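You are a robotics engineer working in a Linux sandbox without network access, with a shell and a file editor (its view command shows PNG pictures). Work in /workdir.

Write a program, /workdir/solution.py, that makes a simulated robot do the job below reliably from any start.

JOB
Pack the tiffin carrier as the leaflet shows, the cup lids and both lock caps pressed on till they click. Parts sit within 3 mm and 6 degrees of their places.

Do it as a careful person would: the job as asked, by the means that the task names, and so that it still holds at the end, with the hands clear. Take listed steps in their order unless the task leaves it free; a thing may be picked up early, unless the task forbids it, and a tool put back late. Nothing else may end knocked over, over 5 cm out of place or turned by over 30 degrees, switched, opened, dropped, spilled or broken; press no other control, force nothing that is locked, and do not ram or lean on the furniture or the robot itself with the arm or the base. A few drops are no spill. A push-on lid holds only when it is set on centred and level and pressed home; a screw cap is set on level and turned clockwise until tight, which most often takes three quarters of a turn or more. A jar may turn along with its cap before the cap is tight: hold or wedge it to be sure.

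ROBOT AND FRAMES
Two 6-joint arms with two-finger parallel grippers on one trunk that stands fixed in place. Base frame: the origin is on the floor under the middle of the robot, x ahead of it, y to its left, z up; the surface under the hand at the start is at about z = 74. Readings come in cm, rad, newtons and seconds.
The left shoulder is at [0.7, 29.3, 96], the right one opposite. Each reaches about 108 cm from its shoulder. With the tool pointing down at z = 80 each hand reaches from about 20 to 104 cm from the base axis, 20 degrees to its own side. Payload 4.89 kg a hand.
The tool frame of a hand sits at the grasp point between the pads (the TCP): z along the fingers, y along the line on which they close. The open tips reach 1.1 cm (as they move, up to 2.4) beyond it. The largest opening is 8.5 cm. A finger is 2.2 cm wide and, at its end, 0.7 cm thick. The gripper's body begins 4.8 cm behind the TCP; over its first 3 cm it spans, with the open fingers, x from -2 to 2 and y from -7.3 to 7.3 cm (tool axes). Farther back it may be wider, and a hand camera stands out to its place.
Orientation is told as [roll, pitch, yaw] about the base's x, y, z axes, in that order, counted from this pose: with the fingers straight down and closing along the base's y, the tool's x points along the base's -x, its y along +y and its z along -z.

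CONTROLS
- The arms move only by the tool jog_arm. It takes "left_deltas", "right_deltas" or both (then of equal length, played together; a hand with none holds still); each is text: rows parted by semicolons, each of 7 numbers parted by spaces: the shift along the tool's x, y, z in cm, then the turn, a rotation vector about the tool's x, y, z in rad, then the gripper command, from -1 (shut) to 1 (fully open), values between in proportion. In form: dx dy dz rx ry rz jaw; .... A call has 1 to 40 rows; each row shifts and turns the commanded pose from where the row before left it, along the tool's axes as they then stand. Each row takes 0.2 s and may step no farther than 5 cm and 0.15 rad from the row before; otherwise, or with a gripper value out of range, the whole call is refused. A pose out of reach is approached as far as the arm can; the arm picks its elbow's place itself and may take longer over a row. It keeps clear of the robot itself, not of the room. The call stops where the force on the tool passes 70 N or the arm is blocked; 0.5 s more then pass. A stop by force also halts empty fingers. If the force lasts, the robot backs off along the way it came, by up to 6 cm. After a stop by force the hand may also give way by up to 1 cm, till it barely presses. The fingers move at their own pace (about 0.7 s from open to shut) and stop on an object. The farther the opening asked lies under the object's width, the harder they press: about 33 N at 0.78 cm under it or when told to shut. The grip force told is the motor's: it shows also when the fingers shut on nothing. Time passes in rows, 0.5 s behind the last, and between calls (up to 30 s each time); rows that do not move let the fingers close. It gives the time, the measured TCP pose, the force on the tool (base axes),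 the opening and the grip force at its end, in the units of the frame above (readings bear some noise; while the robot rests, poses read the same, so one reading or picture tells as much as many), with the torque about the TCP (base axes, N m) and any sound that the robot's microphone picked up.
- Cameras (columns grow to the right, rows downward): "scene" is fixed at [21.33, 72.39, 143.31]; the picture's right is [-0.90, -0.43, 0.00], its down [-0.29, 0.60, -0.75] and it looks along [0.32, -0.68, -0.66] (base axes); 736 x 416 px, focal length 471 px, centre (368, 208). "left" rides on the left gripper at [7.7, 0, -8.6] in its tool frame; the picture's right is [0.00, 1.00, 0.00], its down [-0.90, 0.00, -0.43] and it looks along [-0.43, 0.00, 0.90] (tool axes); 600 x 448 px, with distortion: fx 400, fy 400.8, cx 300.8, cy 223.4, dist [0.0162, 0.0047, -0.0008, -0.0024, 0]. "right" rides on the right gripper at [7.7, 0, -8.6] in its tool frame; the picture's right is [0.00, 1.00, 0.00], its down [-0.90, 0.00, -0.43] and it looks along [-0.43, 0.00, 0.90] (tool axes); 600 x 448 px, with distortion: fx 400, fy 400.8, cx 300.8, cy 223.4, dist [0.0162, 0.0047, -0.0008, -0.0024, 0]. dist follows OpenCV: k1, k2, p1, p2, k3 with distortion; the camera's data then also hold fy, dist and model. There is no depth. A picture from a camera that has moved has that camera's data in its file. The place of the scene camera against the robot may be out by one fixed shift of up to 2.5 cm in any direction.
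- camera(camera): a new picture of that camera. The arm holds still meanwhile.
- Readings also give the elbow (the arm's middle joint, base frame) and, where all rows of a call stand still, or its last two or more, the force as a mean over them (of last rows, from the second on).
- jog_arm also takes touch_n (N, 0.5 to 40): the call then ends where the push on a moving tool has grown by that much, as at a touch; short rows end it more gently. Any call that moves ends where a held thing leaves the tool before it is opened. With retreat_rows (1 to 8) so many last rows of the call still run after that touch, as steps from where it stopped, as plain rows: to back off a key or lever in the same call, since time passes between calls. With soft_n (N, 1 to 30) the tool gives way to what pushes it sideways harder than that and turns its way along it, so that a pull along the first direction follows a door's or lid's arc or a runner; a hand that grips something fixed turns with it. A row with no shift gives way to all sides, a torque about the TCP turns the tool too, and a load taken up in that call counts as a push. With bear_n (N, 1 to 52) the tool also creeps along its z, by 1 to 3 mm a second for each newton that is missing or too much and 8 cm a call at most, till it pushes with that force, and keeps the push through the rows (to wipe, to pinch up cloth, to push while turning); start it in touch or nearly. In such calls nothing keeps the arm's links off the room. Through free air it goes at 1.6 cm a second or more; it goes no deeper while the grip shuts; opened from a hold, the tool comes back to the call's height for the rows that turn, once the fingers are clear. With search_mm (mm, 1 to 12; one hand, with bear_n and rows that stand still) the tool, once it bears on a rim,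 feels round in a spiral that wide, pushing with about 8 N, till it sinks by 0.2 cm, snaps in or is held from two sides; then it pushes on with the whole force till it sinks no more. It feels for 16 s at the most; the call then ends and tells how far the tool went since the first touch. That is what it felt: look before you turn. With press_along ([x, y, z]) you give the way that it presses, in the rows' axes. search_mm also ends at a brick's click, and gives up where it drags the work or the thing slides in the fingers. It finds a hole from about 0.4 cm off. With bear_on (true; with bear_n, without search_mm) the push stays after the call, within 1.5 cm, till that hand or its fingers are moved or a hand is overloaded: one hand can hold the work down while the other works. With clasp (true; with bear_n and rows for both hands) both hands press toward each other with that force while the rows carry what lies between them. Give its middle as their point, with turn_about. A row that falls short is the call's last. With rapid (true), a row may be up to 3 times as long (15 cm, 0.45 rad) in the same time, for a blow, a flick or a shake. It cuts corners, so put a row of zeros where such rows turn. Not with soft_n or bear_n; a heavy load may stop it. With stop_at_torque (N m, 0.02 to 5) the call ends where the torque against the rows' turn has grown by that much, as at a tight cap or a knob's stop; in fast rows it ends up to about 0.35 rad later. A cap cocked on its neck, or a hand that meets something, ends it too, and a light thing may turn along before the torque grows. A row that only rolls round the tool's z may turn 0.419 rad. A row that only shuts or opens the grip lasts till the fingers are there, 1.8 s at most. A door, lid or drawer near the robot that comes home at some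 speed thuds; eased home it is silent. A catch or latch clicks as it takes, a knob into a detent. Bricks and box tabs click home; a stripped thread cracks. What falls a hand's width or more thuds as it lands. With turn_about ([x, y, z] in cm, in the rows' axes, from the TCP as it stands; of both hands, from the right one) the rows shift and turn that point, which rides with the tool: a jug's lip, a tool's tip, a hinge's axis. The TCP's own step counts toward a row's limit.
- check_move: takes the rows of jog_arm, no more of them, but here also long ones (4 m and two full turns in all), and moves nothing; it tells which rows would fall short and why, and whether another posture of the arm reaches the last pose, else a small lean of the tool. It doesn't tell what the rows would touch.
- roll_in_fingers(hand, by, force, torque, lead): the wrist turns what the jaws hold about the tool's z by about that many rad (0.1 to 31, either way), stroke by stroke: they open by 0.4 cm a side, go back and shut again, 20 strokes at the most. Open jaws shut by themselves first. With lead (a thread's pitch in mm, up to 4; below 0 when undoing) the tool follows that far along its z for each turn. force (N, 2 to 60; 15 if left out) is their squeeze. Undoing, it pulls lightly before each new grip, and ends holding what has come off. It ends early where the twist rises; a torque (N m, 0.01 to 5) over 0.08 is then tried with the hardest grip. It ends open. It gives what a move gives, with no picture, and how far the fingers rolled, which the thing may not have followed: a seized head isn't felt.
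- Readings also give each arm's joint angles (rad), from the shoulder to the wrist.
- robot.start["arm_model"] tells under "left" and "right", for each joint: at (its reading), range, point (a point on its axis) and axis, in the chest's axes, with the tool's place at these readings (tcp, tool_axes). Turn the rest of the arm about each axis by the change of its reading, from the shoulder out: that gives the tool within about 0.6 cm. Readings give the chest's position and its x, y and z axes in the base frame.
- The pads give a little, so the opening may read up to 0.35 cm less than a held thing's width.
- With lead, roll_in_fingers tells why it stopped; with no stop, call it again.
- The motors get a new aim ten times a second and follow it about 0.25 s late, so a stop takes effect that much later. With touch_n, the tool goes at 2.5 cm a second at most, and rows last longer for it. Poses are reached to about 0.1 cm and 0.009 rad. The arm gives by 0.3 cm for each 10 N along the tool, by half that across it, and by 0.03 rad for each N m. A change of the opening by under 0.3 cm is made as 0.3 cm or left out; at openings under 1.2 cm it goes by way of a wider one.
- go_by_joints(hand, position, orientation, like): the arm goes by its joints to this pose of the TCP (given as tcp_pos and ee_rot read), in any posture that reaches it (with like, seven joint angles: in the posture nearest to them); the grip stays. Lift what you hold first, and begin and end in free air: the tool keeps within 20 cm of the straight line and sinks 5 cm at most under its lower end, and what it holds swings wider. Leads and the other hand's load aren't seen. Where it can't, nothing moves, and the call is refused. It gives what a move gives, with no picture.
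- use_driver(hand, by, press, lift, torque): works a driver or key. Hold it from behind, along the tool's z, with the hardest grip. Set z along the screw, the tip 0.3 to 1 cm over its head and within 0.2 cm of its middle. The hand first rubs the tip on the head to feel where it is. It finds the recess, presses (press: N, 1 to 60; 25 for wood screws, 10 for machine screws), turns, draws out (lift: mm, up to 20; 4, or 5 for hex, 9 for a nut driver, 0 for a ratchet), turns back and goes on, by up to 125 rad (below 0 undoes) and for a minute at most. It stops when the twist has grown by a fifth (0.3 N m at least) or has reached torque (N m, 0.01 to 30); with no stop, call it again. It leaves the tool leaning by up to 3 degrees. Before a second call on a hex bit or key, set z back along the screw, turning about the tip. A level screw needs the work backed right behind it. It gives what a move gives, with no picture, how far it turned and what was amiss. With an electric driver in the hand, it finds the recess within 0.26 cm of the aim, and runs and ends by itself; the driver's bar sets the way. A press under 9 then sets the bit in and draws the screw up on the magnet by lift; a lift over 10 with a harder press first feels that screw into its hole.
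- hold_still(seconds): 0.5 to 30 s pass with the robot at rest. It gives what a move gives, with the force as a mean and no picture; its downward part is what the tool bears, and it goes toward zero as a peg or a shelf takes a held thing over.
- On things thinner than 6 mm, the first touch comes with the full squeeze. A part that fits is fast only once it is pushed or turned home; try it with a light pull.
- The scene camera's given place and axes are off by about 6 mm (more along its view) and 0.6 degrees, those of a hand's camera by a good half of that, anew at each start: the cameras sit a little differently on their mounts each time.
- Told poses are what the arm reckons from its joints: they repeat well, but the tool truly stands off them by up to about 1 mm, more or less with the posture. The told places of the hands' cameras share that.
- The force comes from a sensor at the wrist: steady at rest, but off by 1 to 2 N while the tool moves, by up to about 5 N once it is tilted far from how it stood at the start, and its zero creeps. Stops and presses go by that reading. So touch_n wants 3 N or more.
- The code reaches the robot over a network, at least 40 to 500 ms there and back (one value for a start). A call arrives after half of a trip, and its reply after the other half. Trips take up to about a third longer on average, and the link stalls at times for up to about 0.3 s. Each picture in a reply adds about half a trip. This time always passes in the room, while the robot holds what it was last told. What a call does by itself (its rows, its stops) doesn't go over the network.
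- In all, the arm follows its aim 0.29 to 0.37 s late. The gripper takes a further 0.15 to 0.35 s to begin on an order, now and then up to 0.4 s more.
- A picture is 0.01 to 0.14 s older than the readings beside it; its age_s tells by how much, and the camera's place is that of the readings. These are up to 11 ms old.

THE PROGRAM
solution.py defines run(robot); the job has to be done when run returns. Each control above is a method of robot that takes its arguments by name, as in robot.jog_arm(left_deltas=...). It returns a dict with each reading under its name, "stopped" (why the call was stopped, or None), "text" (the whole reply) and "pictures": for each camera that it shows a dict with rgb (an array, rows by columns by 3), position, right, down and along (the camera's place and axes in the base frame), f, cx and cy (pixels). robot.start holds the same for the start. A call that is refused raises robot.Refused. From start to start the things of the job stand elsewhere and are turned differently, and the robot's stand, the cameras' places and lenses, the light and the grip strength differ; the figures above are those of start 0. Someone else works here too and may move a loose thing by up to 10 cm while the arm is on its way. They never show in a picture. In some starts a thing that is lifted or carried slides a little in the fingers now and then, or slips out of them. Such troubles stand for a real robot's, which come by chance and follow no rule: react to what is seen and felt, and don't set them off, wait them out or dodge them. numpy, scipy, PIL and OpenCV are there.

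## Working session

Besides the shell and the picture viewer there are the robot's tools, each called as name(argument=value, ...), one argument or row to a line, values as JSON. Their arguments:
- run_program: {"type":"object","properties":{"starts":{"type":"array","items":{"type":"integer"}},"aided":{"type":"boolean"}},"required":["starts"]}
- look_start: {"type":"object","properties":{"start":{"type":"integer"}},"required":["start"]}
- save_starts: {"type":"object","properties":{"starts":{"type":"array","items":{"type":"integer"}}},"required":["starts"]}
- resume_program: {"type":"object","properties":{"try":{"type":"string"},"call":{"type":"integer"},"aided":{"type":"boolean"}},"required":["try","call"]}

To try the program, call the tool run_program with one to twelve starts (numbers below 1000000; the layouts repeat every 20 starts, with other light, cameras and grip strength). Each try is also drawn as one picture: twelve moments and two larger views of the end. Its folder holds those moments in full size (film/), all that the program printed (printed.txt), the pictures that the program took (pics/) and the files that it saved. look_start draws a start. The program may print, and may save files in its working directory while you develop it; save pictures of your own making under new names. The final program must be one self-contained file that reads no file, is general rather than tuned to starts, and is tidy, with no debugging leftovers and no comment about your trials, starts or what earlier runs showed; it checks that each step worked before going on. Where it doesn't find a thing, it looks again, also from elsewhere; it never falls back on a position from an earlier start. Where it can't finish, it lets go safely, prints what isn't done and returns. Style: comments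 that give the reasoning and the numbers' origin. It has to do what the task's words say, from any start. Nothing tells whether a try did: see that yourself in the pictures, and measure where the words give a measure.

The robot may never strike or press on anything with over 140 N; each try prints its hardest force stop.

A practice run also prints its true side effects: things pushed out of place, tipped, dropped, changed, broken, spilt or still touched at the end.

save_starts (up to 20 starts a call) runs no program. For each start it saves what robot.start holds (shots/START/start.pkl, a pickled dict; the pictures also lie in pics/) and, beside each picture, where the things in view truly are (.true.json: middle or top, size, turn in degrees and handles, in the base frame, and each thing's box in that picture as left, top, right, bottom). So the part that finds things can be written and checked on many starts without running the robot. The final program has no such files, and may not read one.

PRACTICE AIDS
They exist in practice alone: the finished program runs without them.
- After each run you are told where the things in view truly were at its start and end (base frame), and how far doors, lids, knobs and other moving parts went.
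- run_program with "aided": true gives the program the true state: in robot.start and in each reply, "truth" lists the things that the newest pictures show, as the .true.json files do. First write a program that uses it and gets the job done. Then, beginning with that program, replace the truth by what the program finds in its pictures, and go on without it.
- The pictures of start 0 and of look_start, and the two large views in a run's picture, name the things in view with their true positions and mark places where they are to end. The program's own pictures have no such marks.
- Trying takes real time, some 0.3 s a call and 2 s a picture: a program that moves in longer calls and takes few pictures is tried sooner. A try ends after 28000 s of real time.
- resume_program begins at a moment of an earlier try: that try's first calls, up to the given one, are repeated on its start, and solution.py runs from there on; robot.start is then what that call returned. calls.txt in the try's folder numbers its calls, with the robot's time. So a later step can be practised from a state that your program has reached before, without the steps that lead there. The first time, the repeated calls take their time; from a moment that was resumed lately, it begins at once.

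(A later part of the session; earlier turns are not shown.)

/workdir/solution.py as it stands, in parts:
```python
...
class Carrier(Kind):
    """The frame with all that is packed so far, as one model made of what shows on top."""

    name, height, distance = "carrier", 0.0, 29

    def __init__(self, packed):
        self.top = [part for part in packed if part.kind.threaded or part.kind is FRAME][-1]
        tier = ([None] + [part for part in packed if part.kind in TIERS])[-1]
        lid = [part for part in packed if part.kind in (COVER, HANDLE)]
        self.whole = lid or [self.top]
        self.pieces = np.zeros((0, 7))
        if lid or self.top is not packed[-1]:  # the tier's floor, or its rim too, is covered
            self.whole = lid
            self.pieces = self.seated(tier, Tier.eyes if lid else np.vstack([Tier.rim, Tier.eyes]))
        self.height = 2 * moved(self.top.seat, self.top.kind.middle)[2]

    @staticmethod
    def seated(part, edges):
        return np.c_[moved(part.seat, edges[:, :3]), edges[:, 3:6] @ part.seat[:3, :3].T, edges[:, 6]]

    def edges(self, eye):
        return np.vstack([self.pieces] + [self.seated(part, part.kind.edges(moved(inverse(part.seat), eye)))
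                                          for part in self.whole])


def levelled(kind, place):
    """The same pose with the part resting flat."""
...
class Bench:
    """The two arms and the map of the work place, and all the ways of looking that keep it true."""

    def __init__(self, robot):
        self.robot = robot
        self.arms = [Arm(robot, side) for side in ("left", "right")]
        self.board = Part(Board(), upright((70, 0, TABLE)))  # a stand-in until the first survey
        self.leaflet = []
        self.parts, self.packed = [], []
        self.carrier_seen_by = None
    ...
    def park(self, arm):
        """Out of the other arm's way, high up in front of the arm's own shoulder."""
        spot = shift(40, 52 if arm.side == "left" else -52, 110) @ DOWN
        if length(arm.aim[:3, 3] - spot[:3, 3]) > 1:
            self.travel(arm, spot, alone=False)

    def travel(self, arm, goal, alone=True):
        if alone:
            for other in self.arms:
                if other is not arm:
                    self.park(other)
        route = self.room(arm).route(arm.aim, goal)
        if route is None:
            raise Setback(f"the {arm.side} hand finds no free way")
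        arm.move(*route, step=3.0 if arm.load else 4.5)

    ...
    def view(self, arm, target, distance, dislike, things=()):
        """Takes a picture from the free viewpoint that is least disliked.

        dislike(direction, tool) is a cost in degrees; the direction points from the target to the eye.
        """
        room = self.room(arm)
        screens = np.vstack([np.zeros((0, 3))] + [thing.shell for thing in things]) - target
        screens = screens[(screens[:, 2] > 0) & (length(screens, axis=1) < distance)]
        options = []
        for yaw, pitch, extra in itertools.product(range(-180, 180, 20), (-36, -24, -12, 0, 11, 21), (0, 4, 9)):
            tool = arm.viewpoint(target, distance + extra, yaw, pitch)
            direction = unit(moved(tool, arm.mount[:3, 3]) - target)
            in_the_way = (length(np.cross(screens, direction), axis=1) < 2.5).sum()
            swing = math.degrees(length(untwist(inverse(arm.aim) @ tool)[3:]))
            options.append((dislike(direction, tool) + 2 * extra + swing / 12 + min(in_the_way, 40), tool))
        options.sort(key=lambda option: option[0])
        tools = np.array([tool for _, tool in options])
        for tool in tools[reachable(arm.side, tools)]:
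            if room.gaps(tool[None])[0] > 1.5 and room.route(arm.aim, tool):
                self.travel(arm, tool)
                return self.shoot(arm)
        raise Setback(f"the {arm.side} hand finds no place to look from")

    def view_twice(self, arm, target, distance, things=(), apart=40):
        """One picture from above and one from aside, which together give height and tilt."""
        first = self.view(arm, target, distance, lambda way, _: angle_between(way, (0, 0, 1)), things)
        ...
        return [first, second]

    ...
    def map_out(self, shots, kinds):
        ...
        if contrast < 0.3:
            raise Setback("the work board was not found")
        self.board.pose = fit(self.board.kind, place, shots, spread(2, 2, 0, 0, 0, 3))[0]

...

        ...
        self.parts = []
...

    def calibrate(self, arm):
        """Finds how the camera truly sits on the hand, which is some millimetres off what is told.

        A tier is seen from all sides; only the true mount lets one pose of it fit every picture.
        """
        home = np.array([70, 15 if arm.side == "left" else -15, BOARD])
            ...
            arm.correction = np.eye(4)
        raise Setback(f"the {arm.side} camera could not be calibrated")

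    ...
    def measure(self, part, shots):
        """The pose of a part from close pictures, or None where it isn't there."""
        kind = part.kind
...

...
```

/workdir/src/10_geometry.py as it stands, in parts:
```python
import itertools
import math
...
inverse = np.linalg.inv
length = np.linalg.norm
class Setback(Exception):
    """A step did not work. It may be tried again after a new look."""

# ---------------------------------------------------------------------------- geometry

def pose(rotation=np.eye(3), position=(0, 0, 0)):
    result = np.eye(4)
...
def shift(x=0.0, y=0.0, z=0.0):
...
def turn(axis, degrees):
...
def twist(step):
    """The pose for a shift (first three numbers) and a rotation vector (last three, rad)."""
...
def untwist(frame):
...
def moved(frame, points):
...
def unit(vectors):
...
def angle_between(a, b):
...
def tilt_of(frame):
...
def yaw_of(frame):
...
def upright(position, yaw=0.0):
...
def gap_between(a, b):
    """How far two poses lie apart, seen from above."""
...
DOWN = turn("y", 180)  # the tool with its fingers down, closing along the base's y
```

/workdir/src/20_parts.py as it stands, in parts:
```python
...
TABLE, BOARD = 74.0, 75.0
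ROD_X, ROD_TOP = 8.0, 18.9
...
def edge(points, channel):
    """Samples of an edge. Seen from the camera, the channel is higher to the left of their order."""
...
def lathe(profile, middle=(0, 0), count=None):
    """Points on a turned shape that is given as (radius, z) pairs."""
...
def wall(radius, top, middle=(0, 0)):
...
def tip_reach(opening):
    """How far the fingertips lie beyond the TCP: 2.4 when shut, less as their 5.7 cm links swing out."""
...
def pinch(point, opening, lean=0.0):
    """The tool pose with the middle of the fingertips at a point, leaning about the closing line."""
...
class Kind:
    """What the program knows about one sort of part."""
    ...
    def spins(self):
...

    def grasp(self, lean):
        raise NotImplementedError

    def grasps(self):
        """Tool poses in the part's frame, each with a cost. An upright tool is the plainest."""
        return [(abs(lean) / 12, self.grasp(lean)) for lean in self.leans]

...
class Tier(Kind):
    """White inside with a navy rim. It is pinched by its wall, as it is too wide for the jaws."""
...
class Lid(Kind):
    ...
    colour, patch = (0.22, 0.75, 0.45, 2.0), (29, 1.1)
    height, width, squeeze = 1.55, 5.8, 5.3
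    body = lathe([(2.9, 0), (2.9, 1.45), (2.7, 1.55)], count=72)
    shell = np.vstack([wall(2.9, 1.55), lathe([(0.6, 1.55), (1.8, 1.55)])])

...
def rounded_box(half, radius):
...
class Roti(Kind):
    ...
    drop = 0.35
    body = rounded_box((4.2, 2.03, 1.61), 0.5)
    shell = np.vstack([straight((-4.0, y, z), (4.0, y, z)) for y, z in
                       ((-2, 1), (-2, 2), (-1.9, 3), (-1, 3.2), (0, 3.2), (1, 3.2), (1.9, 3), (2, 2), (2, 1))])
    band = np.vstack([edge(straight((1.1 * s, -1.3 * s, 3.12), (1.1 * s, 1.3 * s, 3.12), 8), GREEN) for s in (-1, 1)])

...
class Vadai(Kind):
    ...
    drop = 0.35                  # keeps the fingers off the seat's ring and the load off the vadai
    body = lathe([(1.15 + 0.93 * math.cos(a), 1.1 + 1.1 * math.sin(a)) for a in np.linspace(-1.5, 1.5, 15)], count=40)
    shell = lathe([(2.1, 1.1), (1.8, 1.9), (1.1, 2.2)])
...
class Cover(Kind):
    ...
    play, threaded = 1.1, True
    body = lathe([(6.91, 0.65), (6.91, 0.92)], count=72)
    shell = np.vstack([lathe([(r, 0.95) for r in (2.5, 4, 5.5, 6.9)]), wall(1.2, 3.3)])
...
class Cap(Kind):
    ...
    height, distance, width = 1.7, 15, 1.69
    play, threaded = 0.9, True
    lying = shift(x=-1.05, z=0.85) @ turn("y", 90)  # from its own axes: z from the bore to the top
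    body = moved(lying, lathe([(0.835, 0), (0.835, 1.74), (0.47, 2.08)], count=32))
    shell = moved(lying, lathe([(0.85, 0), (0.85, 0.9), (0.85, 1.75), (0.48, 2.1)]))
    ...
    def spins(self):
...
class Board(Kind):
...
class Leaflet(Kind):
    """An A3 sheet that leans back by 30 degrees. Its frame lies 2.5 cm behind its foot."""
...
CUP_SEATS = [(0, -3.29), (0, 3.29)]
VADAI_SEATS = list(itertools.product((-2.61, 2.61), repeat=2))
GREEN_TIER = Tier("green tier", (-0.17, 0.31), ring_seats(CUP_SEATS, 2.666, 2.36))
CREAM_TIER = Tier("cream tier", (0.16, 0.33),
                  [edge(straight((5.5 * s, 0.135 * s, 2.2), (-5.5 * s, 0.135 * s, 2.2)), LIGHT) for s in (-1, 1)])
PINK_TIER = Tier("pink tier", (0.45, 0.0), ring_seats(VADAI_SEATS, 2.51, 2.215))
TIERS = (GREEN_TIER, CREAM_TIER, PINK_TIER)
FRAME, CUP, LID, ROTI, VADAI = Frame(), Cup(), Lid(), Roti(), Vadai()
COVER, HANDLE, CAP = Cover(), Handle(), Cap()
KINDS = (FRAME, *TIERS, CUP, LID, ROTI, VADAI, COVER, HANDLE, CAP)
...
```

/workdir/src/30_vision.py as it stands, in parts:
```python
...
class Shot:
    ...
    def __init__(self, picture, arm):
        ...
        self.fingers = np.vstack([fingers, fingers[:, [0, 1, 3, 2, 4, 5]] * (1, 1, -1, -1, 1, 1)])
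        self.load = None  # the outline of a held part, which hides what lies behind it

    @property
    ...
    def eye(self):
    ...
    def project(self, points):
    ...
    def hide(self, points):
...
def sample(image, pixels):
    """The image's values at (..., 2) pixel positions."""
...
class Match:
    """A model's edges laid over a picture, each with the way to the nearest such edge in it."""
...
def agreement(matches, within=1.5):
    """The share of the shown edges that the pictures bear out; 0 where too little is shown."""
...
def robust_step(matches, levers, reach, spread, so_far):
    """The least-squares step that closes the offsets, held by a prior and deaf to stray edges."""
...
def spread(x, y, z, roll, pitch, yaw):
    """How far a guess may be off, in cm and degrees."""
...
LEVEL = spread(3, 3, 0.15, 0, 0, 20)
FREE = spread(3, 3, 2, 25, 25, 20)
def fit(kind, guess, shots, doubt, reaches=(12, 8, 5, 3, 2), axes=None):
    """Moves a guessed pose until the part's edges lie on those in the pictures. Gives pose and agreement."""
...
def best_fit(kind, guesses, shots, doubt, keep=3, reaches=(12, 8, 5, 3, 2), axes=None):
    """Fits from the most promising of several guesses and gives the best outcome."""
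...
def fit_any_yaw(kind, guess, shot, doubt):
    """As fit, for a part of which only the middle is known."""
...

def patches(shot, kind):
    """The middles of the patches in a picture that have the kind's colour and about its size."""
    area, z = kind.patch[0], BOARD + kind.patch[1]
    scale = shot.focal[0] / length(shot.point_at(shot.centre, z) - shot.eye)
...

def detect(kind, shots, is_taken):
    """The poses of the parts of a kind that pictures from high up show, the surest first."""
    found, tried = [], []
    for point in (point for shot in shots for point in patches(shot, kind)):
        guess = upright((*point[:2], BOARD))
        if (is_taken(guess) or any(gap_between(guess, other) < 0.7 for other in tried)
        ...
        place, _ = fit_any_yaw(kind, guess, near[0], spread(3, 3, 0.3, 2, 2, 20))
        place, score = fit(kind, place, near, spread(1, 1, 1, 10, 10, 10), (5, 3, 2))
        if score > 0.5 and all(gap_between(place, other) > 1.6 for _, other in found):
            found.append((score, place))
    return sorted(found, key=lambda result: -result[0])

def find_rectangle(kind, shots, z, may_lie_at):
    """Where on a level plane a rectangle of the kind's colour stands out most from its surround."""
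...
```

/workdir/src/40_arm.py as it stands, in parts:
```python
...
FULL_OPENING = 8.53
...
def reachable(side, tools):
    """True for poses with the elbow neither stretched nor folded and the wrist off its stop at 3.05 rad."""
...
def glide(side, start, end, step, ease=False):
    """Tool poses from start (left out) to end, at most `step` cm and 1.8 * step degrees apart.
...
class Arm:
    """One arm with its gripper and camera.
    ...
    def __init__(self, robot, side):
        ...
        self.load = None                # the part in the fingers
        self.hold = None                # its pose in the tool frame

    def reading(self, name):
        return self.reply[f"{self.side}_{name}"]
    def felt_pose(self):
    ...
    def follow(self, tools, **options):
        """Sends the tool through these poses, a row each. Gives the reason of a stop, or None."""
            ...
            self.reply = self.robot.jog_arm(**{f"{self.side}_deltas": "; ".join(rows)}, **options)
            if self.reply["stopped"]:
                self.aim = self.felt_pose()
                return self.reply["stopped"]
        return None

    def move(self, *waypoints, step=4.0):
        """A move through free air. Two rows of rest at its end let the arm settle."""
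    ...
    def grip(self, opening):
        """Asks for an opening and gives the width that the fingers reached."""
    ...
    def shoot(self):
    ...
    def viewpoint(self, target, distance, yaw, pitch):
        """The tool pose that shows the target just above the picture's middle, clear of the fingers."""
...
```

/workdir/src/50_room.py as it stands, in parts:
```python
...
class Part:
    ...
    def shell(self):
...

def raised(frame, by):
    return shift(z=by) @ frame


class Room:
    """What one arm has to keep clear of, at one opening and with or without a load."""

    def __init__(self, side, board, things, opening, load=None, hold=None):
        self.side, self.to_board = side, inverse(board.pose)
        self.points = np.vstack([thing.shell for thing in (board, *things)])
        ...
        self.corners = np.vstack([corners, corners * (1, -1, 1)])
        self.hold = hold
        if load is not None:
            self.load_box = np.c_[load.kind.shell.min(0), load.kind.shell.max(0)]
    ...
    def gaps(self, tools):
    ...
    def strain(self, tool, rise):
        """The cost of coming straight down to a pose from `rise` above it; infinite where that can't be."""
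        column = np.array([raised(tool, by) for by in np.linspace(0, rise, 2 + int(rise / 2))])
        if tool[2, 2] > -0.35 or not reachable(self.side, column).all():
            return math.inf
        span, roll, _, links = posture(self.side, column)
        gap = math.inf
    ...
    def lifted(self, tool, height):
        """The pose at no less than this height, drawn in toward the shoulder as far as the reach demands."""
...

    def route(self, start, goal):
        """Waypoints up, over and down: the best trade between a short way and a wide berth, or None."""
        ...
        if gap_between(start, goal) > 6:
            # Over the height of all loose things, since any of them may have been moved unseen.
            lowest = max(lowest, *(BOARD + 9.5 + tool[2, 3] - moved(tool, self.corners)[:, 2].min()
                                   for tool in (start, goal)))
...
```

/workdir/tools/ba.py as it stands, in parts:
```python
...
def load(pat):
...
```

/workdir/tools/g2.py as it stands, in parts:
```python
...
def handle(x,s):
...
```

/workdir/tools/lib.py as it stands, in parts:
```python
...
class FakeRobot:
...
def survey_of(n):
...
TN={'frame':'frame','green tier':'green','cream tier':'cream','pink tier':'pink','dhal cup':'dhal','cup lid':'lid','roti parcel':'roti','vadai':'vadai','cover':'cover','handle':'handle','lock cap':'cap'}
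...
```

```bash
cd /workdir; python - <<'EOF'
p='src/20_parts.py';s=open(p).read()
def rep(a,b):
    global s
    assert a in s,a
    s=s.replace(a,b)
rep("lathe([(2.9, 0), (2.9, 1.45), (2.7, 1.55)], count=72)","lathe([(2.92, 0.15), (2.92, 1.47), (2.7, 1.66)], count=72)")
rep("height, width, squeeze = 1.55, 5.8, 5.3","height, width, squeeze = 1.6, 5.8, 5.3")
rep("wall(2.9, 1.55), lathe([(0.6, 1.55), (1.8, 1.55)])","wall(2.9, 1.6), lathe([(0.6, 1.6), (1.8, 1.6)])")
rep("lathe([(6.91, 0.65), (6.91, 0.92)], count=72)","lathe([(6.94, 0.7), (6.94, 1.0)], count=72)")
rep("1.1 + 1.1 * math.sin(a)","1.15 + 1.1 * math.sin(a)")
rep("rounded_box((4.2, 2.03, 1.61), 0.5)","rounded_box((4.22, 2.04, 1.68), 0.6)")
rep("-1.3 * s, 3.12), (1.1 * s, 1.3 * s, 3.12)","-1.3 * s, 3.2), (1.1 * s, 1.3 * s, 3.2)")
rep("lathe([(0.835, 0), (0.835, 1.74), (0.47, 2.08)], count=32)","lathe([(0.825, 0), (0.825, 1.77), (0.45, 2.08)], count=32)")
rep('''    def grasp(self, lean):
        raise NotImplementedError
''','''    def levelled(self, place):
        """The nearest pose in which the part rests flat."""
        return upright(moved(place, self.middle) - self.middle, yaw_of(place))

    def grasp(self, lean):
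        raise NotImplementedError
''')
rep('''    def grasps(self):
        # Leaning 45 degrees''','''    def levelled(self, place):
        if place[2, 0] < 0.7:
            return super().levelled(place)
        return shift(*moved(place, self.middle)) @ turn("y", -90) @ shift(*-self.middle)  # standing up

    def grasps(self):
        # Leaning 45 degrees''')
rep('''    play, threaded = 0.9, True
    lying''','''    play, threaded = 0.9, True
    drop = 0.4  # well on the rod by then, it slides the rest, and the fingers keep off the handle
    lying''')
open(p,'w').write(s)

p='src/50_room.py';s=open(p).read()
rep('''def raised(frame, by):
    return shift(z=by) @ frame
''','''def raised(frame, by):
    return shift(z=by) @ frame


def backed(tool, by):
    """The tool drawn back as nearly straight up as keeps its fingers on both sides of a part."""
    closing = tool[:3, 1]
    return shift(*(by * unit((0, 0, 1) - closing * closing[2]))) @ tool
''')
rep('''        """The cost of coming straight down to a pose from `rise` above it; infinite where that can't be."""
        column = np.array([raised(tool, by) for by in np.linspace(0, rise, 2 + int(rise / 2))])
        if tool[2, 2] > -0.35 or not reachable(self.side, column).all():
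            return math.inf
''','''        """The cost of coming down to a pose from `rise` above it; infinite where that can't be."""
        if tool[2, 2] > -0.35:
            return math.inf
        column = np.array([backed(tool, by) for by in np.linspace(0, rise, 1 + math.ceil(rise / 2))])
        if not reachable(self.side, column).all():
            return math.inf
''')
rep('''    def route(self, start, goal):''','''    def route(self, start, goal, ceiling):''')
rep('''            # Over the height of all loose things, since any of them may have been moved unseen.
            lowest = max(lowest, *(BOARD + 9.5 + tool[2, 3]''','''            lowest = max(lowest, *(ceiling + tool[2, 3]''')
open(p,'w').write(s)
EOF
cat > src/60_bench.py <<'EOF'

# ---------------------------------------------------------------------------- knowing where things are

class Carrier(Kind):
    """The frame with all that is packed so far, as one model made of what shows on top."""

    name, distance = "carrier", 29

    def __init__(self, packed):
        top = [part for part in packed if part.kind.threaded or part.kind is FRAME][-1]
        self.height = 2 * moved(top.seat, top.kind.middle)[2]
        self.whole, self.pieces = [top], np.zeros((0, 7))
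        lids = [part for part in packed if part.kind in (COVER, HANDLE)]
        if lids or top is not packed[-1]:  # the tier's floor, or its rim too, is covered
            tier = [part for part in packed if part.kind in TIERS][-1]
            self.whole = lids
            self.pieces = self.seated(tier, Tier.eyes if lids else np.vstack([Tier.rim, Tier.eyes]))

    @staticmethod
    def seated(part, edges):
        return np.c_[moved(part.seat, edges[:, :3]), edges[:, 3:6] @ part.seat[:3, :3].T, edges[:, 6]]

    def edges(self, eye):
        return np.vstack([self.pieces] + [self.seated(part, part.kind.edges(moved(inverse(part.seat), eye)))
                                          for part in self.whole])


class Bench:
    """The two arms and the map of the work place, and all the ways of looking that keep it true."""

    def __init__(self, robot):
        self.arms = [Arm(robot, side) for side in ("left", "right")]
        self.board = Part(Board(), upright((70, 0, TABLE)))  # a stand-in until the first survey
        self.leaflet = []
        self.parts, self.packed = [], []
        self.carrier_seen_by = None

    @property
    def frame(self):
        return self.packed[0]

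    def loose(self, kind):
        return [part for part in self.parts if part.kind is kind and part.seat is None]

    def in_carrier(self, kind, place):
        middle = moved(place, kind.middle)
        return (length(middle[:2] - self.frame.pose[:2, 3]) < ROD_X + 1
                and middle[2] > BOARD + 1.2 + kind.middle[2])

    def room(self, arm, opening=None, without=None):
        """What the arm meets as it is, or, with an opening, what the bare hand would meet."""
        things = [part for part in self.parts + self.leaflet if part not in (without, arm.load)]
        if opening is None:
            return Room(arm.side, self.board, things, arm.opening, arm.load, arm.hold)
        return Room(arm.side, self.board, things, opening)

    # ---- moving about

    def route(self, arm, goal):
        # Any loose thing may have been moved unseen, so the way leads over the tallest of them:
        # the bare frame, and later the handle.
        tallest = ROD_TOP if len(self.packed) < 2 else HANDLE.height
        return self.room(arm).route(arm.aim, goal, BOARD + tallest + 1.5)

    def park(self, arm):
        """Out of the other arm's way, high up in front of the arm's own shoulder."""
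        spot = shift(40, 52 if arm.side == "left" else -52, 110) @ DOWN
        if length(arm.aim[:3, 3] - spot[:3, 3]) > 1:
            self.travel(arm, spot, alone=False)

    def travel(self, arm, goal, alone=True):
        for other in self.arms:
            if alone and other is not arm:
                self.park(other)
        route = self.route(arm, goal)
        if route is None:
            raise Setback(f"the {arm.side} hand finds no free way")
        arm.move(*route, step=3.0 if arm.load else 4.5)

    def view(self, arm, target, distance, dislike, without=None):
        """Takes a picture from the free viewpoint that is least disliked.

        dislike(direction, tool) is a cost in degrees; the direction points from the target to the eye.
        """
        room = self.room(arm)
        screens = np.vstack([part.shell for part in self.parts if part is not without]) - target
        screens = screens[(screens[:, 2] > 1) & (length(screens, axis=1) < distance)]
        options = []
        for yaw, pitch, extra in itertools.product(range(-180, 180, 20), (-36, -24, -12, 0, 11, 21), (0, 4, 9)):
            tool = arm.viewpoint(target, distance + extra, yaw, pitch)
            direction = unit(moved(tool, arm.mount[:3, 3]) - target)
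            in_the_way = (length(np.cross(screens, direction), axis=1) < 2.5).sum() if without else 0
            swing = math.degrees(length(untwist(inverse(arm.aim) @ tool)[3:]))
            options.append((dislike(direction, tool) + 2 * extra + swing / 12 + min(in_the_way, 40), tool))
        options.sort(key=lambda option: option[0])
        tools = np.array([tool for _, tool in options])
        for tool in tools[reachable(arm.side, tools)]:
            if room.gaps(tool[None])[0] > 1.5 and self.route(arm, tool):
                self.travel(arm, tool)
                return arm.shoot()
        raise Setback(f"the {arm.side} hand finds no place to look from")

    def view_twice(self, arm, target, distance, without=None, apart=40):
        """One picture from above and one from aside, which together give height and tilt."""
        first = self.view(arm, target, distance, lambda way, _: angle_between(way, (0, 0, 1)), without)
        second = self.view(arm, target, distance, lambda way, _: (
            abs(angle_between(way, first.eye - target) - apart) + angle_between(way, (0, 0, 1)) / 4), without)
        return [first, second]

    # ---- the whole table

    def sweep(self, yaw=0):
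        """Overlapping pictures from 46 cm, by each arm of its half of the table."""
        shots = []
        for arm, sign in zip(self.arms, (1, -1)):
            for x, y, pitch in ((60, 2, 12), (60, 26, 12), (60, 50, 12), (82, 50, 0), (82, 26, 0), (82, 2, 0)):
                tool = arm.viewpoint((x, sign * y, BOARD), 46, sign * yaw, pitch)
                self.travel(arm, self.room(arm).lifted(tool, 0))
                shots.append(arm.shoot())
        return shots

    def is_taken(self, place):
        """True on the leaflet, whose drawings mimic the parts, and where a known part stands."""
        for leaflet in self.leaflet:
            behind, aside, _ = moved(inverse(leaflet.pose), place[:3, 3])
            if behind > -2.5 and abs(aside) < 22 + behind:
                return True
        return any(length(part.shell[:, :2] - place[:2, 3], axis=1).min() < 1.0
                   or gap_between(part.pose, place) < min(part.kind.radius, part.kind.distance / 5)
                   for part in self.parts if part.middle[2] + part.kind.middle[2] > place[2, 3] + 0.3)

    def missing(self, kind):
        return kind.count - sum(part.kind is kind for part in self.parts)

    def add_missing(self, kind, shots, floor=BOARD):
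        if self.missing(kind):
            found = detect(kind, shots, self.is_taken, floor)
            self.parts += [Part(kind, place) for _, place in found[:self.missing(kind)]]

    def map_out(self, shots, kinds):
        contrast, place = find_rectangle(self.board.kind, shots, BOARD, lambda points: np.ones(len(points)))
        if contrast < 0.3:
            raise Setback("the work board was not found")
        self.board.pose = fit(self.board.kind, place, shots, spread(2, 2, 0, 0, 0, 3))[0]

        def just_behind_board(points):
            behind, aside, _ = moved(inverse(self.board.pose), points).T
            return (behind > 16) & (behind < 38) & (abs(aside) < 40)

        contrast, place = find_rectangle(Leaflet(), shots, TABLE, just_behind_board)
        self.leaflet = [Part(Leaflet(), place)] if contrast > 0.25 else []
        self.parts = []
        for kind in kinds:
            self.add_missing(kind, shots)

    def calibrate(self, arm):
        """Finds how the camera truly sits on the hand, which is some millimetres off what is told.

        A tier is seen from all sides; only the true mount lets one pose of it fit every picture.
        """
        home = np.array([70, 15 if arm.side == "left" else -15, BOARD])
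        tiers = sorted((part for part in self.parts if part.kind in TIERS), key=lambda part: length(part.middle - home))
        for tier in tiers * 2:
            shots, felt = [], []
            for yaw, pitch in ((0, 21), (0, -24), (-80, 0), (-140, 11), (80, 0), (140, 11)):
                wish = arm.viewpoint(tier.middle, 27, yaw, pitch)
                shots.append(self.view(arm, tier.middle, 27, lambda _, tool: 3 * math.degrees(
                    length(untwist(inverse(wish) @ tool)[3:]))))
                felt.append(np.array(arm.reading("tcp_pos")))
            # The told camera and the told TCP differ by the told mount and by one fixed shift.
            turned = np.vstack([np.c_[shot.tool[:3, :3], np.eye(3)] for shot in shots])
            apart = np.concatenate([shot.told[:3, 3] - tcp for shot, tcp in zip(shots, felt)])
            arm.mount[:3, 3] = np.linalg.lstsq(turned, apart, rcond=None)[0][:3]
            start = fit_any_yaw(tier.kind, fit(tier.kind, tier.pose, shots[:1], LEVEL, (30, 15, 8))[0], shots[0], LEVEL)[0]
            place, change = start, np.r_[np.zeros(6), untwist(arm.correction)]
            for reach in (24, 16, 12, 8, 5, 3, 2, 2):
                matches = [Match(shot, tier.kind, place, reach) for shot in shots]
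                levers = np.vstack([np.c_[m.levers(start), -m.levers(m.shot.camera)] for m in matches])
                change += robust_step(matches, levers, reach, np.r_[FREE, spread(0.5, 0.5, 0.5, 0.5, 0.5, 0.5)], change)
                place, arm.correction = start @ twist(change[:6]), twist(change[6:])
            if min(agreement([Match(shot, tier.kind, place, 3)]) for shot in shots) > 0.5:
                return
            arm.correction = np.eye(4)
        raise Setback(f"the {arm.side} camera could not be calibrated")

    def survey(self):
        shots = self.sweep()
        self.map_out(shots, (*TIERS, FRAME, COVER))
        for arm in self.arms[::-1]:
            self.calibrate(arm)
        self.map_out(shots, (*TIERS, FRAME, COVER, LID, CUP, ROTI, VADAI, HANDLE, CAP))
        for kind in KINDS:
            self.search(kind)
        self.packed = self.loose(FRAME)
        self.frame.seat = np.eye(4)

    def search(self, kind, arm=None, near=None):
        """Looks for the parts of a kind that are not on the map: near a point, then all over from three sides."""
        if near is not None:
            floor = max(BOARD, near[2] - kind.middle[2])
            shots = self.view_twice(arm, near, kind.distance + 16, apart=25)
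            for level in sorted({floor, BOARD}, reverse=True):
                self.add_missing(kind, shots, level)
        for yaw in (-50, 50, 0):
            if self.missing(kind):
                shots = self.sweep(yaw)
                for other in KINDS:
                    self.add_missing(other, shots)
        if self.missing(kind):
            raise Setback(f"a {kind.name} is nowhere to be seen")

    # ---- single parts

    def measure(self, part, shots):
        """The pose of a part from close pictures, or None where it isn't there."""
        kind, reaches = part.kind, (24, 14, 8, 5, 3, 2)
        place, score = fit(kind, part.pose, shots, FREE, reaches)
        if score < 0.85:  # a part that is tipped or turned can mislead a fit that starts from the old pose
            guesses = tipped(kind, kind.levelled(place)) + [fit_any_yaw(kind, place, shots[0], LEVEL)[0], place]
            place, score = best_fit(kind, guesses, shots, FREE, len(guesses), reaches[1:])
        flat, flat_score = fit(kind, kind.levelled(place), shots, spread(1, 1, 1, 0, 0, 10), (5, 3, 2))
        if flat_score > score - 0.04:
            place, score = flat, flat_score
        return place if score > 0.58 else None

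    def find(self, arm, part):
        """Brings a loose part's pose up to date and gives the pictures. If it is gone, it is searched for."""
        shots = self.view_twice(arm, part.middle, part.kind.distance, part)
        place = self.measure(part, shots)
        if place is None:
            self.parts.remove(part)
            self.search(part.kind, arm, part.middle)
            raise Setback(f"the {part.kind.name} was not where it was expected")
        part.pose = place
        if part.kind is CAP and place[2, 0] < 0.7:
            self.face_cap(arm, part, shots)
        return shots

    def face_cap(self, arm, cap, shots):
        """Tells a lying cap's ends apart by the dark bore, as its outline hardly does."""
        axis = cap.pose[:3, 0]
        shot = self.view(arm, cap.middle, 14, lambda way, _: 2 * min(
            angle_between(way, (0, 0, 0.9) + sign * axis) for sign in (-1, 1)), cap)
        toward = cap.pose @ turn("z", 180 if np.dot(shot.eye - cap.middle, axis) > 0 else 0)
        end = fit(CAP, toward, [shot], spread(0.3, 0.3, 0.1, 0, 0, 3), (14, 8, 5, 3))[0] @ CAP.lying
        bore, face = (sample(shot.colours, shot.project(moved(end, lathe(rings, count=12))))[:, 2]
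                      for rings in ([(0.08, 0), (0.16, 0), (0.24, 0)], [(0.62, 0)]))
        # The bore has a fifth of the brass's brightness at most, the closed end about as much.
        cap.pose = toward if np.percentile(bore, 25) < 0.45 * np.median(face) else toward @ turn("z", 180)
        place = self.measure(cap, shots)
        if place is None or place[:3, 0] @ cap.pose[:3, 0] < 0.9:
            raise Setback("the lock cap's ends could not be told apart")
        cap.pose = place

    # ---- the carrier

    def set_carrier(self, place):
        for part in self.packed:
            part.pose = place @ part.seat

    def fit_carrier(self, shots, doubt, reaches=(12, 8, 5, 3, 2)):
        """Updates the carrier's pose from pictures. False where they don't bear it out."""
        place, score = fit(Carrier(self.packed), self.frame.pose, shots, doubt, reaches)
        if score > 0.58:
            self.set_carrier(place)
        return score > 0.58

    def find_carrier(self, arm):
        """Measures the carrier with the arm that will load it, as the two arms differ by up to 2 mm."""
        carrier = Carrier(self.packed)
        for distance in (carrier.distance, carrier.distance + 12, carrier.distance):
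            shots = self.view_twice(arm, moved(self.frame.pose, carrier.middle), distance)
            if self.fit_carrier(shots, spread(3, 3, 0.5, 0, 0, 20), (24, 14, 8, 5, 3, 2)):
                self.carrier_seen_by = arm
                return
            # It may have been moved by up to 10 cm.
            guesses = [shift(x, y) @ self.frame.pose for x, y in itertools.product(range(-12, 13, 2), repeat=2)]
            place = best_fit(carrier, guesses, shots[:1], LEVEL, 12, (16, 12, 8, 5))[0]
            place, score = fit_any_yaw(carrier, place, shots[0], LEVEL)
            if score > 0.58:  # of the two ways round, take the one that keeps the filled seats filled
                self.set_carrier(place @ turn("z", 0 if place[:3, 0] @ self.frame.pose[:3, 0] > 0 else 180))
        raise Setback("the carrier was not found")
EOF
python - <<'EOF'
p='/workdir/src/30_vision.py';s=open(p).read()
def rep(a,b):
    global s
    assert a in s,a
    s=s.replace(a,b)
rep('''def patches(shot, kind):''','''def tipped(kind, place, by=24):
    """The pose tipped to four sides, as a part lies across the board's edge."""
    middle = shift(*moved(place, kind.middle))
    return [middle @ turn("z", way) @ turn("x", by) @ turn("z", -way) @ inverse(middle) @ place
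            for way in yaw_of(place) + np.arange(0, 360, 90)]


def patches(shot, kind, floor):''')
rep("area, z = kind.patch[0], BOARD + kind.patch[1]","area, z = kind.patch[0], floor + kind.patch[1]")
rep("def detect(kind, shots, is_taken):","def detect(kind, shots, is_taken, floor):")
rep("patches(shot, kind)):\n        guess = upright((*point[:2], BOARD))","patches(shot, kind, floor)):\n        guess = upright((*point[:2], floor))")
rep('''        place, score = fit(kind, place, near, spread(1, 1, 1, 10, 10, 10), (5, 3, 2))
''','''        place, score = fit(kind, place, near, spread(1, 1, 1, 10, 10, 10), (5, 3, 2))
        if score < 0.6:
            place, score = best_fit(kind, [place] + tipped(kind, place), near, spread(1, 1, 1, 10, 10, 10), 5, (8, 5, 3, 2))
''')
rep('''        self.load = None  # the outline of a held part, which hides what lies behind it
''','''        self.load = None  # the outline of a held part, once `hide` has marked it
''')
open(p,'w').write(s)

p='/workdir/src/40_arm.py';s=open(p).read()
rep('''        self.hold = None                # its pose in the tool frame
''','''        self.hold = None                # its pose in the tool frame
        self.clicked = False            # set whenever a snap is heard
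''')
rep('''            if self.reply["stopped"]:
                self.aim = self.felt_pose()
                return self.reply["stopped"]
        return None
''','''            self.clicked |= any(sound in str(self.reply.get("heard")) for sound in ("snap", "click"))
            stopped = self.reply["stopped"]
            if stopped:
                self.aim = self.felt_pose()
                if "left the tool" not in stopped:
                    return stopped
                if self.load:
                    raise Slipped(f"the {self.load.kind.name} slipped out of the fingers")
                return self.follow(self.path_to(tools[-1], 1.0), **options)  # only a pressed part was left
        return None

    def path_to(self, tool, step):
        return list(glide(self.side, self.aim, tool, step))

    def feel_to(self, tool, force=4.0):
        """Moves till the tool is there or something pushes back. Gives the way that is left.

        Rows of 2 mm at the end keep the overshoot of a stop, which takes 0.3 s, at about 3 mm.
        """
        way = tool[:3, 3] - self.aim[:3, 3]
        near = shift(*(-unit(way) * min(1.2, length(way)))) @ tool
        tools = self.path_to(near, 0.5) + list(glide(self.side, near, tool, 0.2))
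        stopped = self.follow(tools + [tool], touch_n=force)
        return np.dot(tool[:3, 3] - self.aim[:3, 3], unit(way)) if stopped else 0.0
''')
open(p,'w').write(s)

p='/workdir/src/10_geometry.py';s=open(p).read()
rep('''

# ---------------------------------------------------------------------------- geometry''','''

class Slipped(Setback):
    """The part is no longer in the fingers."""


# ---------------------------------------------------------------------------- geometry''')
open(p,'w').write(s)
p='/workdir/src/50_room.py';s=open(p).read()
rep("        self.hold = hold\n","        self.hold = hold if load else None\n")
open(p,'w').write(s)
EOF
cat > src/70_job.py <<'EOF'

# ---------------------------------------------------------------------------- the job

# The leaflet's steps after the frame, in its order, with each part's place in the frame's axes.
# The frame's plate is 1.3 high, each tier adds 4.7 and has a floor of 0.5.
STEPS = (
    (GREEN_TIER, [shift(z=1.3)]),
    (CUP, [shift(x, y, 1.8) for x, y in CUP_SEATS]),
    (LID, [shift(x, y, 3.8) for x, y in CUP_SEATS]),
    (CREAM_TIER, [shift(z=6.0)]),
    (ROTI, [shift(0, y, 6.5) for y in (-2.5, 2.5)]),
    (PINK_TIER, [shift(z=10.7)]),
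    (VADAI, [shift(x, y, 11.2) for x, y in VADAI_SEATS]),
    (COVER, [shift(z=15.3)]),
    (HANDLE, [shift(z=15.3)]),
    (CAP, [shift(x, 0, 17.6) @ inverse(CAP.lying) for x in (-ROD_X, ROD_X)]),
)

Stance = collections.namedtuple("Stance", "cost tool opening")
Plan = collections.namedtuple("Plan", "cost arm part grasp pick put")
NO_STANCE = Stance(math.inf, None, None)


class Packer(Bench):

    # ---- planning

    def rise(self, kind, place):
        """How far a part has to go straight up from a place before it is free to travel."""
        if not self.in_carrier(kind, place):
            return 5.0
        return max(5.0, self.frame.pose[2, 3] + ROD_TOP + 0.7 - moved(place, kind.shell)[:, 2].min())

    def stances(self, arm, part, place):
        """For each of the kind's grasps, the best way to hold the part at a place."""
        kind, rise = part.kind, self.rise(part.kind, place)
        shut = self.room(arm, kind.width, part)
        rooms = [(play, self.room(arm, kind.width + 2 * play, part)) for play in (kind.play, 0.45, 0.25)]
        stances = []
        for _, grasp in kind.grasps():
            best = NO_STANCE
            for tool in (place @ spin @ grasp for spin in kind.spins()):
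                base = 5 * abs(tool[2, 1]) + shut.strain(tool, 0) / 2  # level pads bear the weight best
                for play, room in rooms:
                    cost = base + 6 * max(0, 0.6 - play)
                    if cost < best.cost:
                        cost += room.strain(tool, rise)
                    if cost < best.cost:
                        best = Stance(cost, tool, kind.width + 2 * play)
            stances.append(best)
        return stances

    @staticmethod
    def combine(arm, part, picks, puts):
        return min((Plan(cost + pick.cost + put.cost, arm, part, grasp, pick, put)
                    for (cost, grasp), pick, put in zip(part.kind.grasps(), picks, puts)), key=lambda plan: plan.cost)

    def plan(self, arms, parts, goal):
        """The cheapest way for one of the arms to carry one of the parts straight to the goal."""
        plans = []
        for arm in arms:
            puts = self.stances(arm, parts[0], raised(goal, parts[0].kind.drop))
            plans += [self.combine(arm, part, self.stances(arm, part, part.pose), puts) for part in parts]
        return min(plans, key=lambda plan: plan.cost + (plan.arm is not self.carrier_seen_by))

    def free_places(self, part):
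        """Level places on the board with room for the part and the fingers, those both arms reach first."""
        half = np.divide(Board.size, 2) - part.kind.radius - 0.5
        spots = moved(self.board.pose, [(x, y, 1.0) for x in np.arange(-half[0], half[0], 3)
                                        for y in np.arange(-half[1], half[1], 3)])
        others = np.vstack([other.shell for other in self.parts if other is not part])[:, :2]
        for spot in sorted(spots, key=lambda spot: length(spot[:2] - (55, 0))):
            if length(others - spot[:2], axis=1).min() > part.kind.radius + 2.5:
                yaws = range(0, 360, 45) if part.kind is CAP else range(0, part.kind.spin, 45)
                yield from (upright(spot, yaw) for yaw in yaws)

    def plan_relay(self, part, goal):
        """A carry to a free place on the board, from where the part can go straight to the goal."""
        picks = [self.stances(arm, part, part.pose) for arm in self.arms]
        puts = [self.stances(arm, part, raised(goal, part.kind.drop)) for arm in self.arms]
        best, best_cost = None, math.inf
        for place in itertools.islice(self.free_places(part), 24):
            there = [self.stances(arm, part, place) for arm in self.arms]
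            first, second = (min(map(self.combine, self.arms, [part] * 2, *ends), key=lambda plan: plan.cost)
                             for ends in ((picks, there), (there, puts)))
            if first.cost + second.cost < best_cost:
                best, best_cost = first, first.cost + second.cost
            if best_cost < 8:
                break
        if best is None:
            raise Setback(f"no hand can bring the {part.kind.name} to its place")
        return best

    # ---- picking and placing

    def pick(self, plan):
        arm, part, kind = plan.arm, plan.part, plan.part.kind
        hold, rise = inverse(plan.grasp), self.rise(kind, part.pose)
        if rise > 5:
            self.travel(arm, backed(plan.pick.tool, rise))
            arm.grip(plan.pick.opening)
            arm.move(backed(plan.pick.tool, 5), step=2.0)
        else:
            self.travel(arm, backed(plan.pick.tool, 5))
            arm.grip(plan.pick.opening)
        # A last look: from here the hand only goes straight down, so little of the arm's error is left.
        place, score = fit(kind, plan.pick.tool @ hold, [arm.shoot()], spread(0.3, 0.3, 0, 0, 0, 2))
        if score < 0.55:
            raise Setback(f"the {kind.name} is no longer under the hand")
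        part.pose, tool = place, place @ plan.grasp
        arm.move(backed(tool, 4.5), step=1.0)
        try:
            if arm.feel_to(tool) > 0.3:
                raise Setback(f"the fingers met something on their way to the {kind.name}")
            if abs(arm.grip(kind.squeeze) - kind.width) > min(0.55, 0.7 * kind.width):
                raise Setback(f"the fingers did not get hold of the {kind.name}")
        except Setback:
            self.let_go(arm, plan.pick.opening, rise)
            raise
        arm.load, arm.hold = part, hold
        arm.move(backed(tool, rise), step=1.0)

    def let_go(self, arm, opening, rise):
        if arm.load:
            arm.load.pose, arm.load = arm.aim @ arm.hold, None
        arm.grip(opening)
        arm.move(backed(arm.aim, min(rise, 4)), step=0.7)
        if rise > 4:
            arm.move(backed(arm.aim, rise - 4), step=2.0)

    def check_hold(self, arm):
        """Sees how the part sits in the fingers, where it may have slid. Gives the picture."""
        shot, kind = arm.shoot(), arm.load.kind
        place, slack = shot.tool @ arm.hold, spread(*kind.slack)
        pads = shot.tool @ shift(z=tip_reach(kind.width) - 0.8)
        # One picture tells depth and tilt only roughly, so the part counts as unmoved unless
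        # another pose fits clearly better.
        near, score = fit(kind, place, [shot], slack / 12, (5, 3, 2), pads)
        guesses = [pads @ shift(z=down) @ turn("y", swing) @ inverse(pads) @ place
                   for down, swing in itertools.product((0, 0.6), (0, -15, 15))]
        far, far_score = best_fit(kind, guesses, [shot], slack, 3, (24, 14, 8, 5, 3, 2), pads)
        if max(score, far_score) < 0.5:
            raise Setback(f"the {kind.name} is not seen in the fingers")
        place = far if far_score > score + 0.05 else near
        arm.hold = inverse(shot.tool) @ place
        shot.hide(moved(place, kind.body))
        return shot

    def hover(self, arm, seat, rise):
        """Holds the load straight over a seat in the carrier, by what the pictures there show of both."""
        for _ in range(3):
            tool = raised(self.frame.pose @ seat @ inverse(arm.hold), rise)
            self.travel(arm, tool) if gap_between(tool, arm.aim) > 3 else arm.move(tool, step=1.5)
            if not self.fit_carrier([self.check_hold(arm)], spread(0.15, 0.15, 0, 0, 0, 0.7)):
                self.carrier_seen_by = None
                raise Setback("the carrier is not seen under the hand")
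            off = untwist(inverse(arm.aim) @ raised(self.frame.pose @ seat @ inverse(arm.hold), rise))
            if length(off[:3]) < 0.4 and length(off[3:]) < 0.06:
                return

    def put_in(self, plan):
        arm, kind = plan.arm, plan.part.kind
        seat = inverse(self.frame.pose) @ plan.put.tool @ inverse(plan.grasp)
        high = self.rise(kind, self.frame.pose @ seat)
        low = high if kind.threaded else min(high, 5.5)
        if low < high:
            self.hover(arm, seat, high)
        # A part that is set down by touch is aimed 3 mm into its seat.
        deeper = 0.0 if kind.drop else 0.3
        for nudge in ((0, 0), (0, 0), (0.15, 0), (-0.15, 0), (0, 0.15), (0, -0.15)):
            self.hover(arm, seat, low)
            tool = shift(*nudge) @ self.frame.pose @ seat @ inverse(arm.hold)
            arm.move(raised(tool, low - 0.1), step=1.0)
            if arm.feel_to(raised(tool, -deeper)) < deeper + 0.25:
                self.let_go(arm, plan.put.opening, high)
                return
            arm.move(raised(tool, low), step=0.7)
        raise Setback(f"the {kind.name} does not go into its place")

    def put_down(self, arm, place, opening):
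        """Sets the load down by touch at a pose of it on the board, or where it was taken."""
        rise = self.rise(arm.load.kind, place)
        self.travel(arm, backed(place @ inverse(arm.hold), rise))
        try:
            self.check_hold(arm)
        except Setback:
            pass  # set down by touch, it comes to no harm wherever it is in the fingers
        tool = place @ inverse(arm.hold)
        arm.move(backed(tool, rise - 0.1), step=1.0)
        arm.feel_to(backed(tool, -0.15))
        self.let_go(arm, opening, rise)

    def carry(self, plan):
        arm, part = plan.arm, plan.part
        goal = plan.put.tool @ inverse(plan.grasp)
        try:
            try:
                self.pick(plan)
                if self.in_carrier(part.kind, goal):
                    self.put_in(plan)
                else:
                    self.put_down(arm, goal, plan.put.opening)
            except Setback as trouble:
                if arm.load and not isinstance(trouble, Slipped):
                    self.put_down(arm, part.pose, plan.pick.opening)
                raise
        except Slipped:
            place = part.kind.levelled(arm.aim @ arm.hold)
            floor = goal[2, 3] - part.kind.drop if self.in_carrier(part.kind, place) else BOARD
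            self.let_go(arm, plan.pick.opening, 5)
            part.pose = raised(place, floor - place[2, 3])
            raise

    # ---- checking and pressing

    def goal(self, kind, seat):
        """Where a part belongs. A lid belongs on its cup as that really stands."""
        goal = self.frame.pose @ seat
        if kind is LID:
            cup = min((part for part in self.packed if part.kind is CUP), key=lambda cup: gap_between(cup.pose, goal))
            goal[:2, 3] = cup.pose[:2, 3]
        return goal

    def sits(self, part, seat):
        """Whether a part, as last measured, is at its place: within 3 mm and 6 degrees, less a margin."""
        kind, goal = part.kind, self.goal(part.kind, seat)
        off = part.middle - moved(goal, kind.middle)
        swing = min(math.degrees(length(untwist(inverse(goal @ spin) @ part.pose)[3:])) for spin in kind.spins())
        if kind.spin < 180:
            axis = 0 if kind is CAP else 2
            swing = angle_between(part.pose[:3, axis], goal[:3, axis])
        # The rods themselves hold what is threaded on them, and the frame may have given a little.
        return length(off[:2]) < (0.5 if kind.threaded else 0.25) and abs(off[2]) < 0.4 and swing < 5

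    def check(self, arm, part, seat):
        shots = self.find(arm, part)
        if not self.in_carrier(part.kind, part.pose):
            return False
        if not part.kind.threaded:
            self.fit_carrier(shots, spread(0.3, 0.3, 0.3, 0, 0, 2))
        return self.sits(part, seat)

    def press_stance(self, arm, part, top, opening):
        room, best = self.room(arm, opening, part), NO_STANCE
        for yaw, lean in itertools.product(range(0, 360, 15), Kind.leans):
            tool = shift(*top) @ turn("z", yaw) @ pinch((0, 0, 0), opening, lean)
            if part.kind is LID:  # a leaning fingertip touches with its lower edge, 1.1 cm off its middle
                tool = tool @ shift(x=1.1 * np.sign(tool[2, 0]) * (lean != 0))
            cost = abs(lean) / 4 + room.strain(tool, self.rise(part.kind, part.pose))
            if cost < best.cost:
                best = Stance(cost, tool, opening)
        return best

    def press(self, arm, part):
        """Presses a lid or a cap with the fingertips, harder and harder, till it clicks."""
        top = part.middle + (0, 0, 0.8 if part.kind is LID else 1.05)
        # The rods stand outside the frame's foot, so a push on a cap aims inward or it would tip the frame.
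        push = (0, 0, -1) + (part.kind is CAP) * 0.2 * unit((self.frame.pose[:3, 3] - top) * (1, 1, 0))
        stances = {other: self.press_stance(other, part, top, 2.0 if part.kind is LID else 0.0) for other in self.arms}
        arm = min(stances, key=lambda other: stances[other].cost + 2 * (other is not arm))
        _, tool, opening = stances[arm]
        if tool is None:
            raise Setback(f"no hand can press on the {part.kind.name}")
        rise = self.rise(part.kind, part.pose)
        self.travel(arm, raised(tool, rise))
        arm.grip(opening)
        arm.move(raised(tool, 1.2), step=1.5)
        arm.clicked = False
        if 0 < arm.feel_to(raised(tool, -0.6)) < 1.1:
            for force in (14, 24, 34, 43, 52):
                if not arm.clicked:
                    arm.follow([arm.aim] * 6, bear_n=force, press_along=list(unit(push) @ tool[:3, :3]))
            arm.follow([arm.aim])
        arm.follow(arm.path_to(raised(tool, 1.5), 0.5))
        arm.shoot()
        arm.move(raised(tool, rise), step=2.0)
        arm.grip(FULL_OPENING)
        if not arm.clicked:
            raise Setback(f"the {part.kind.name} did not click")

    # ---- the steps

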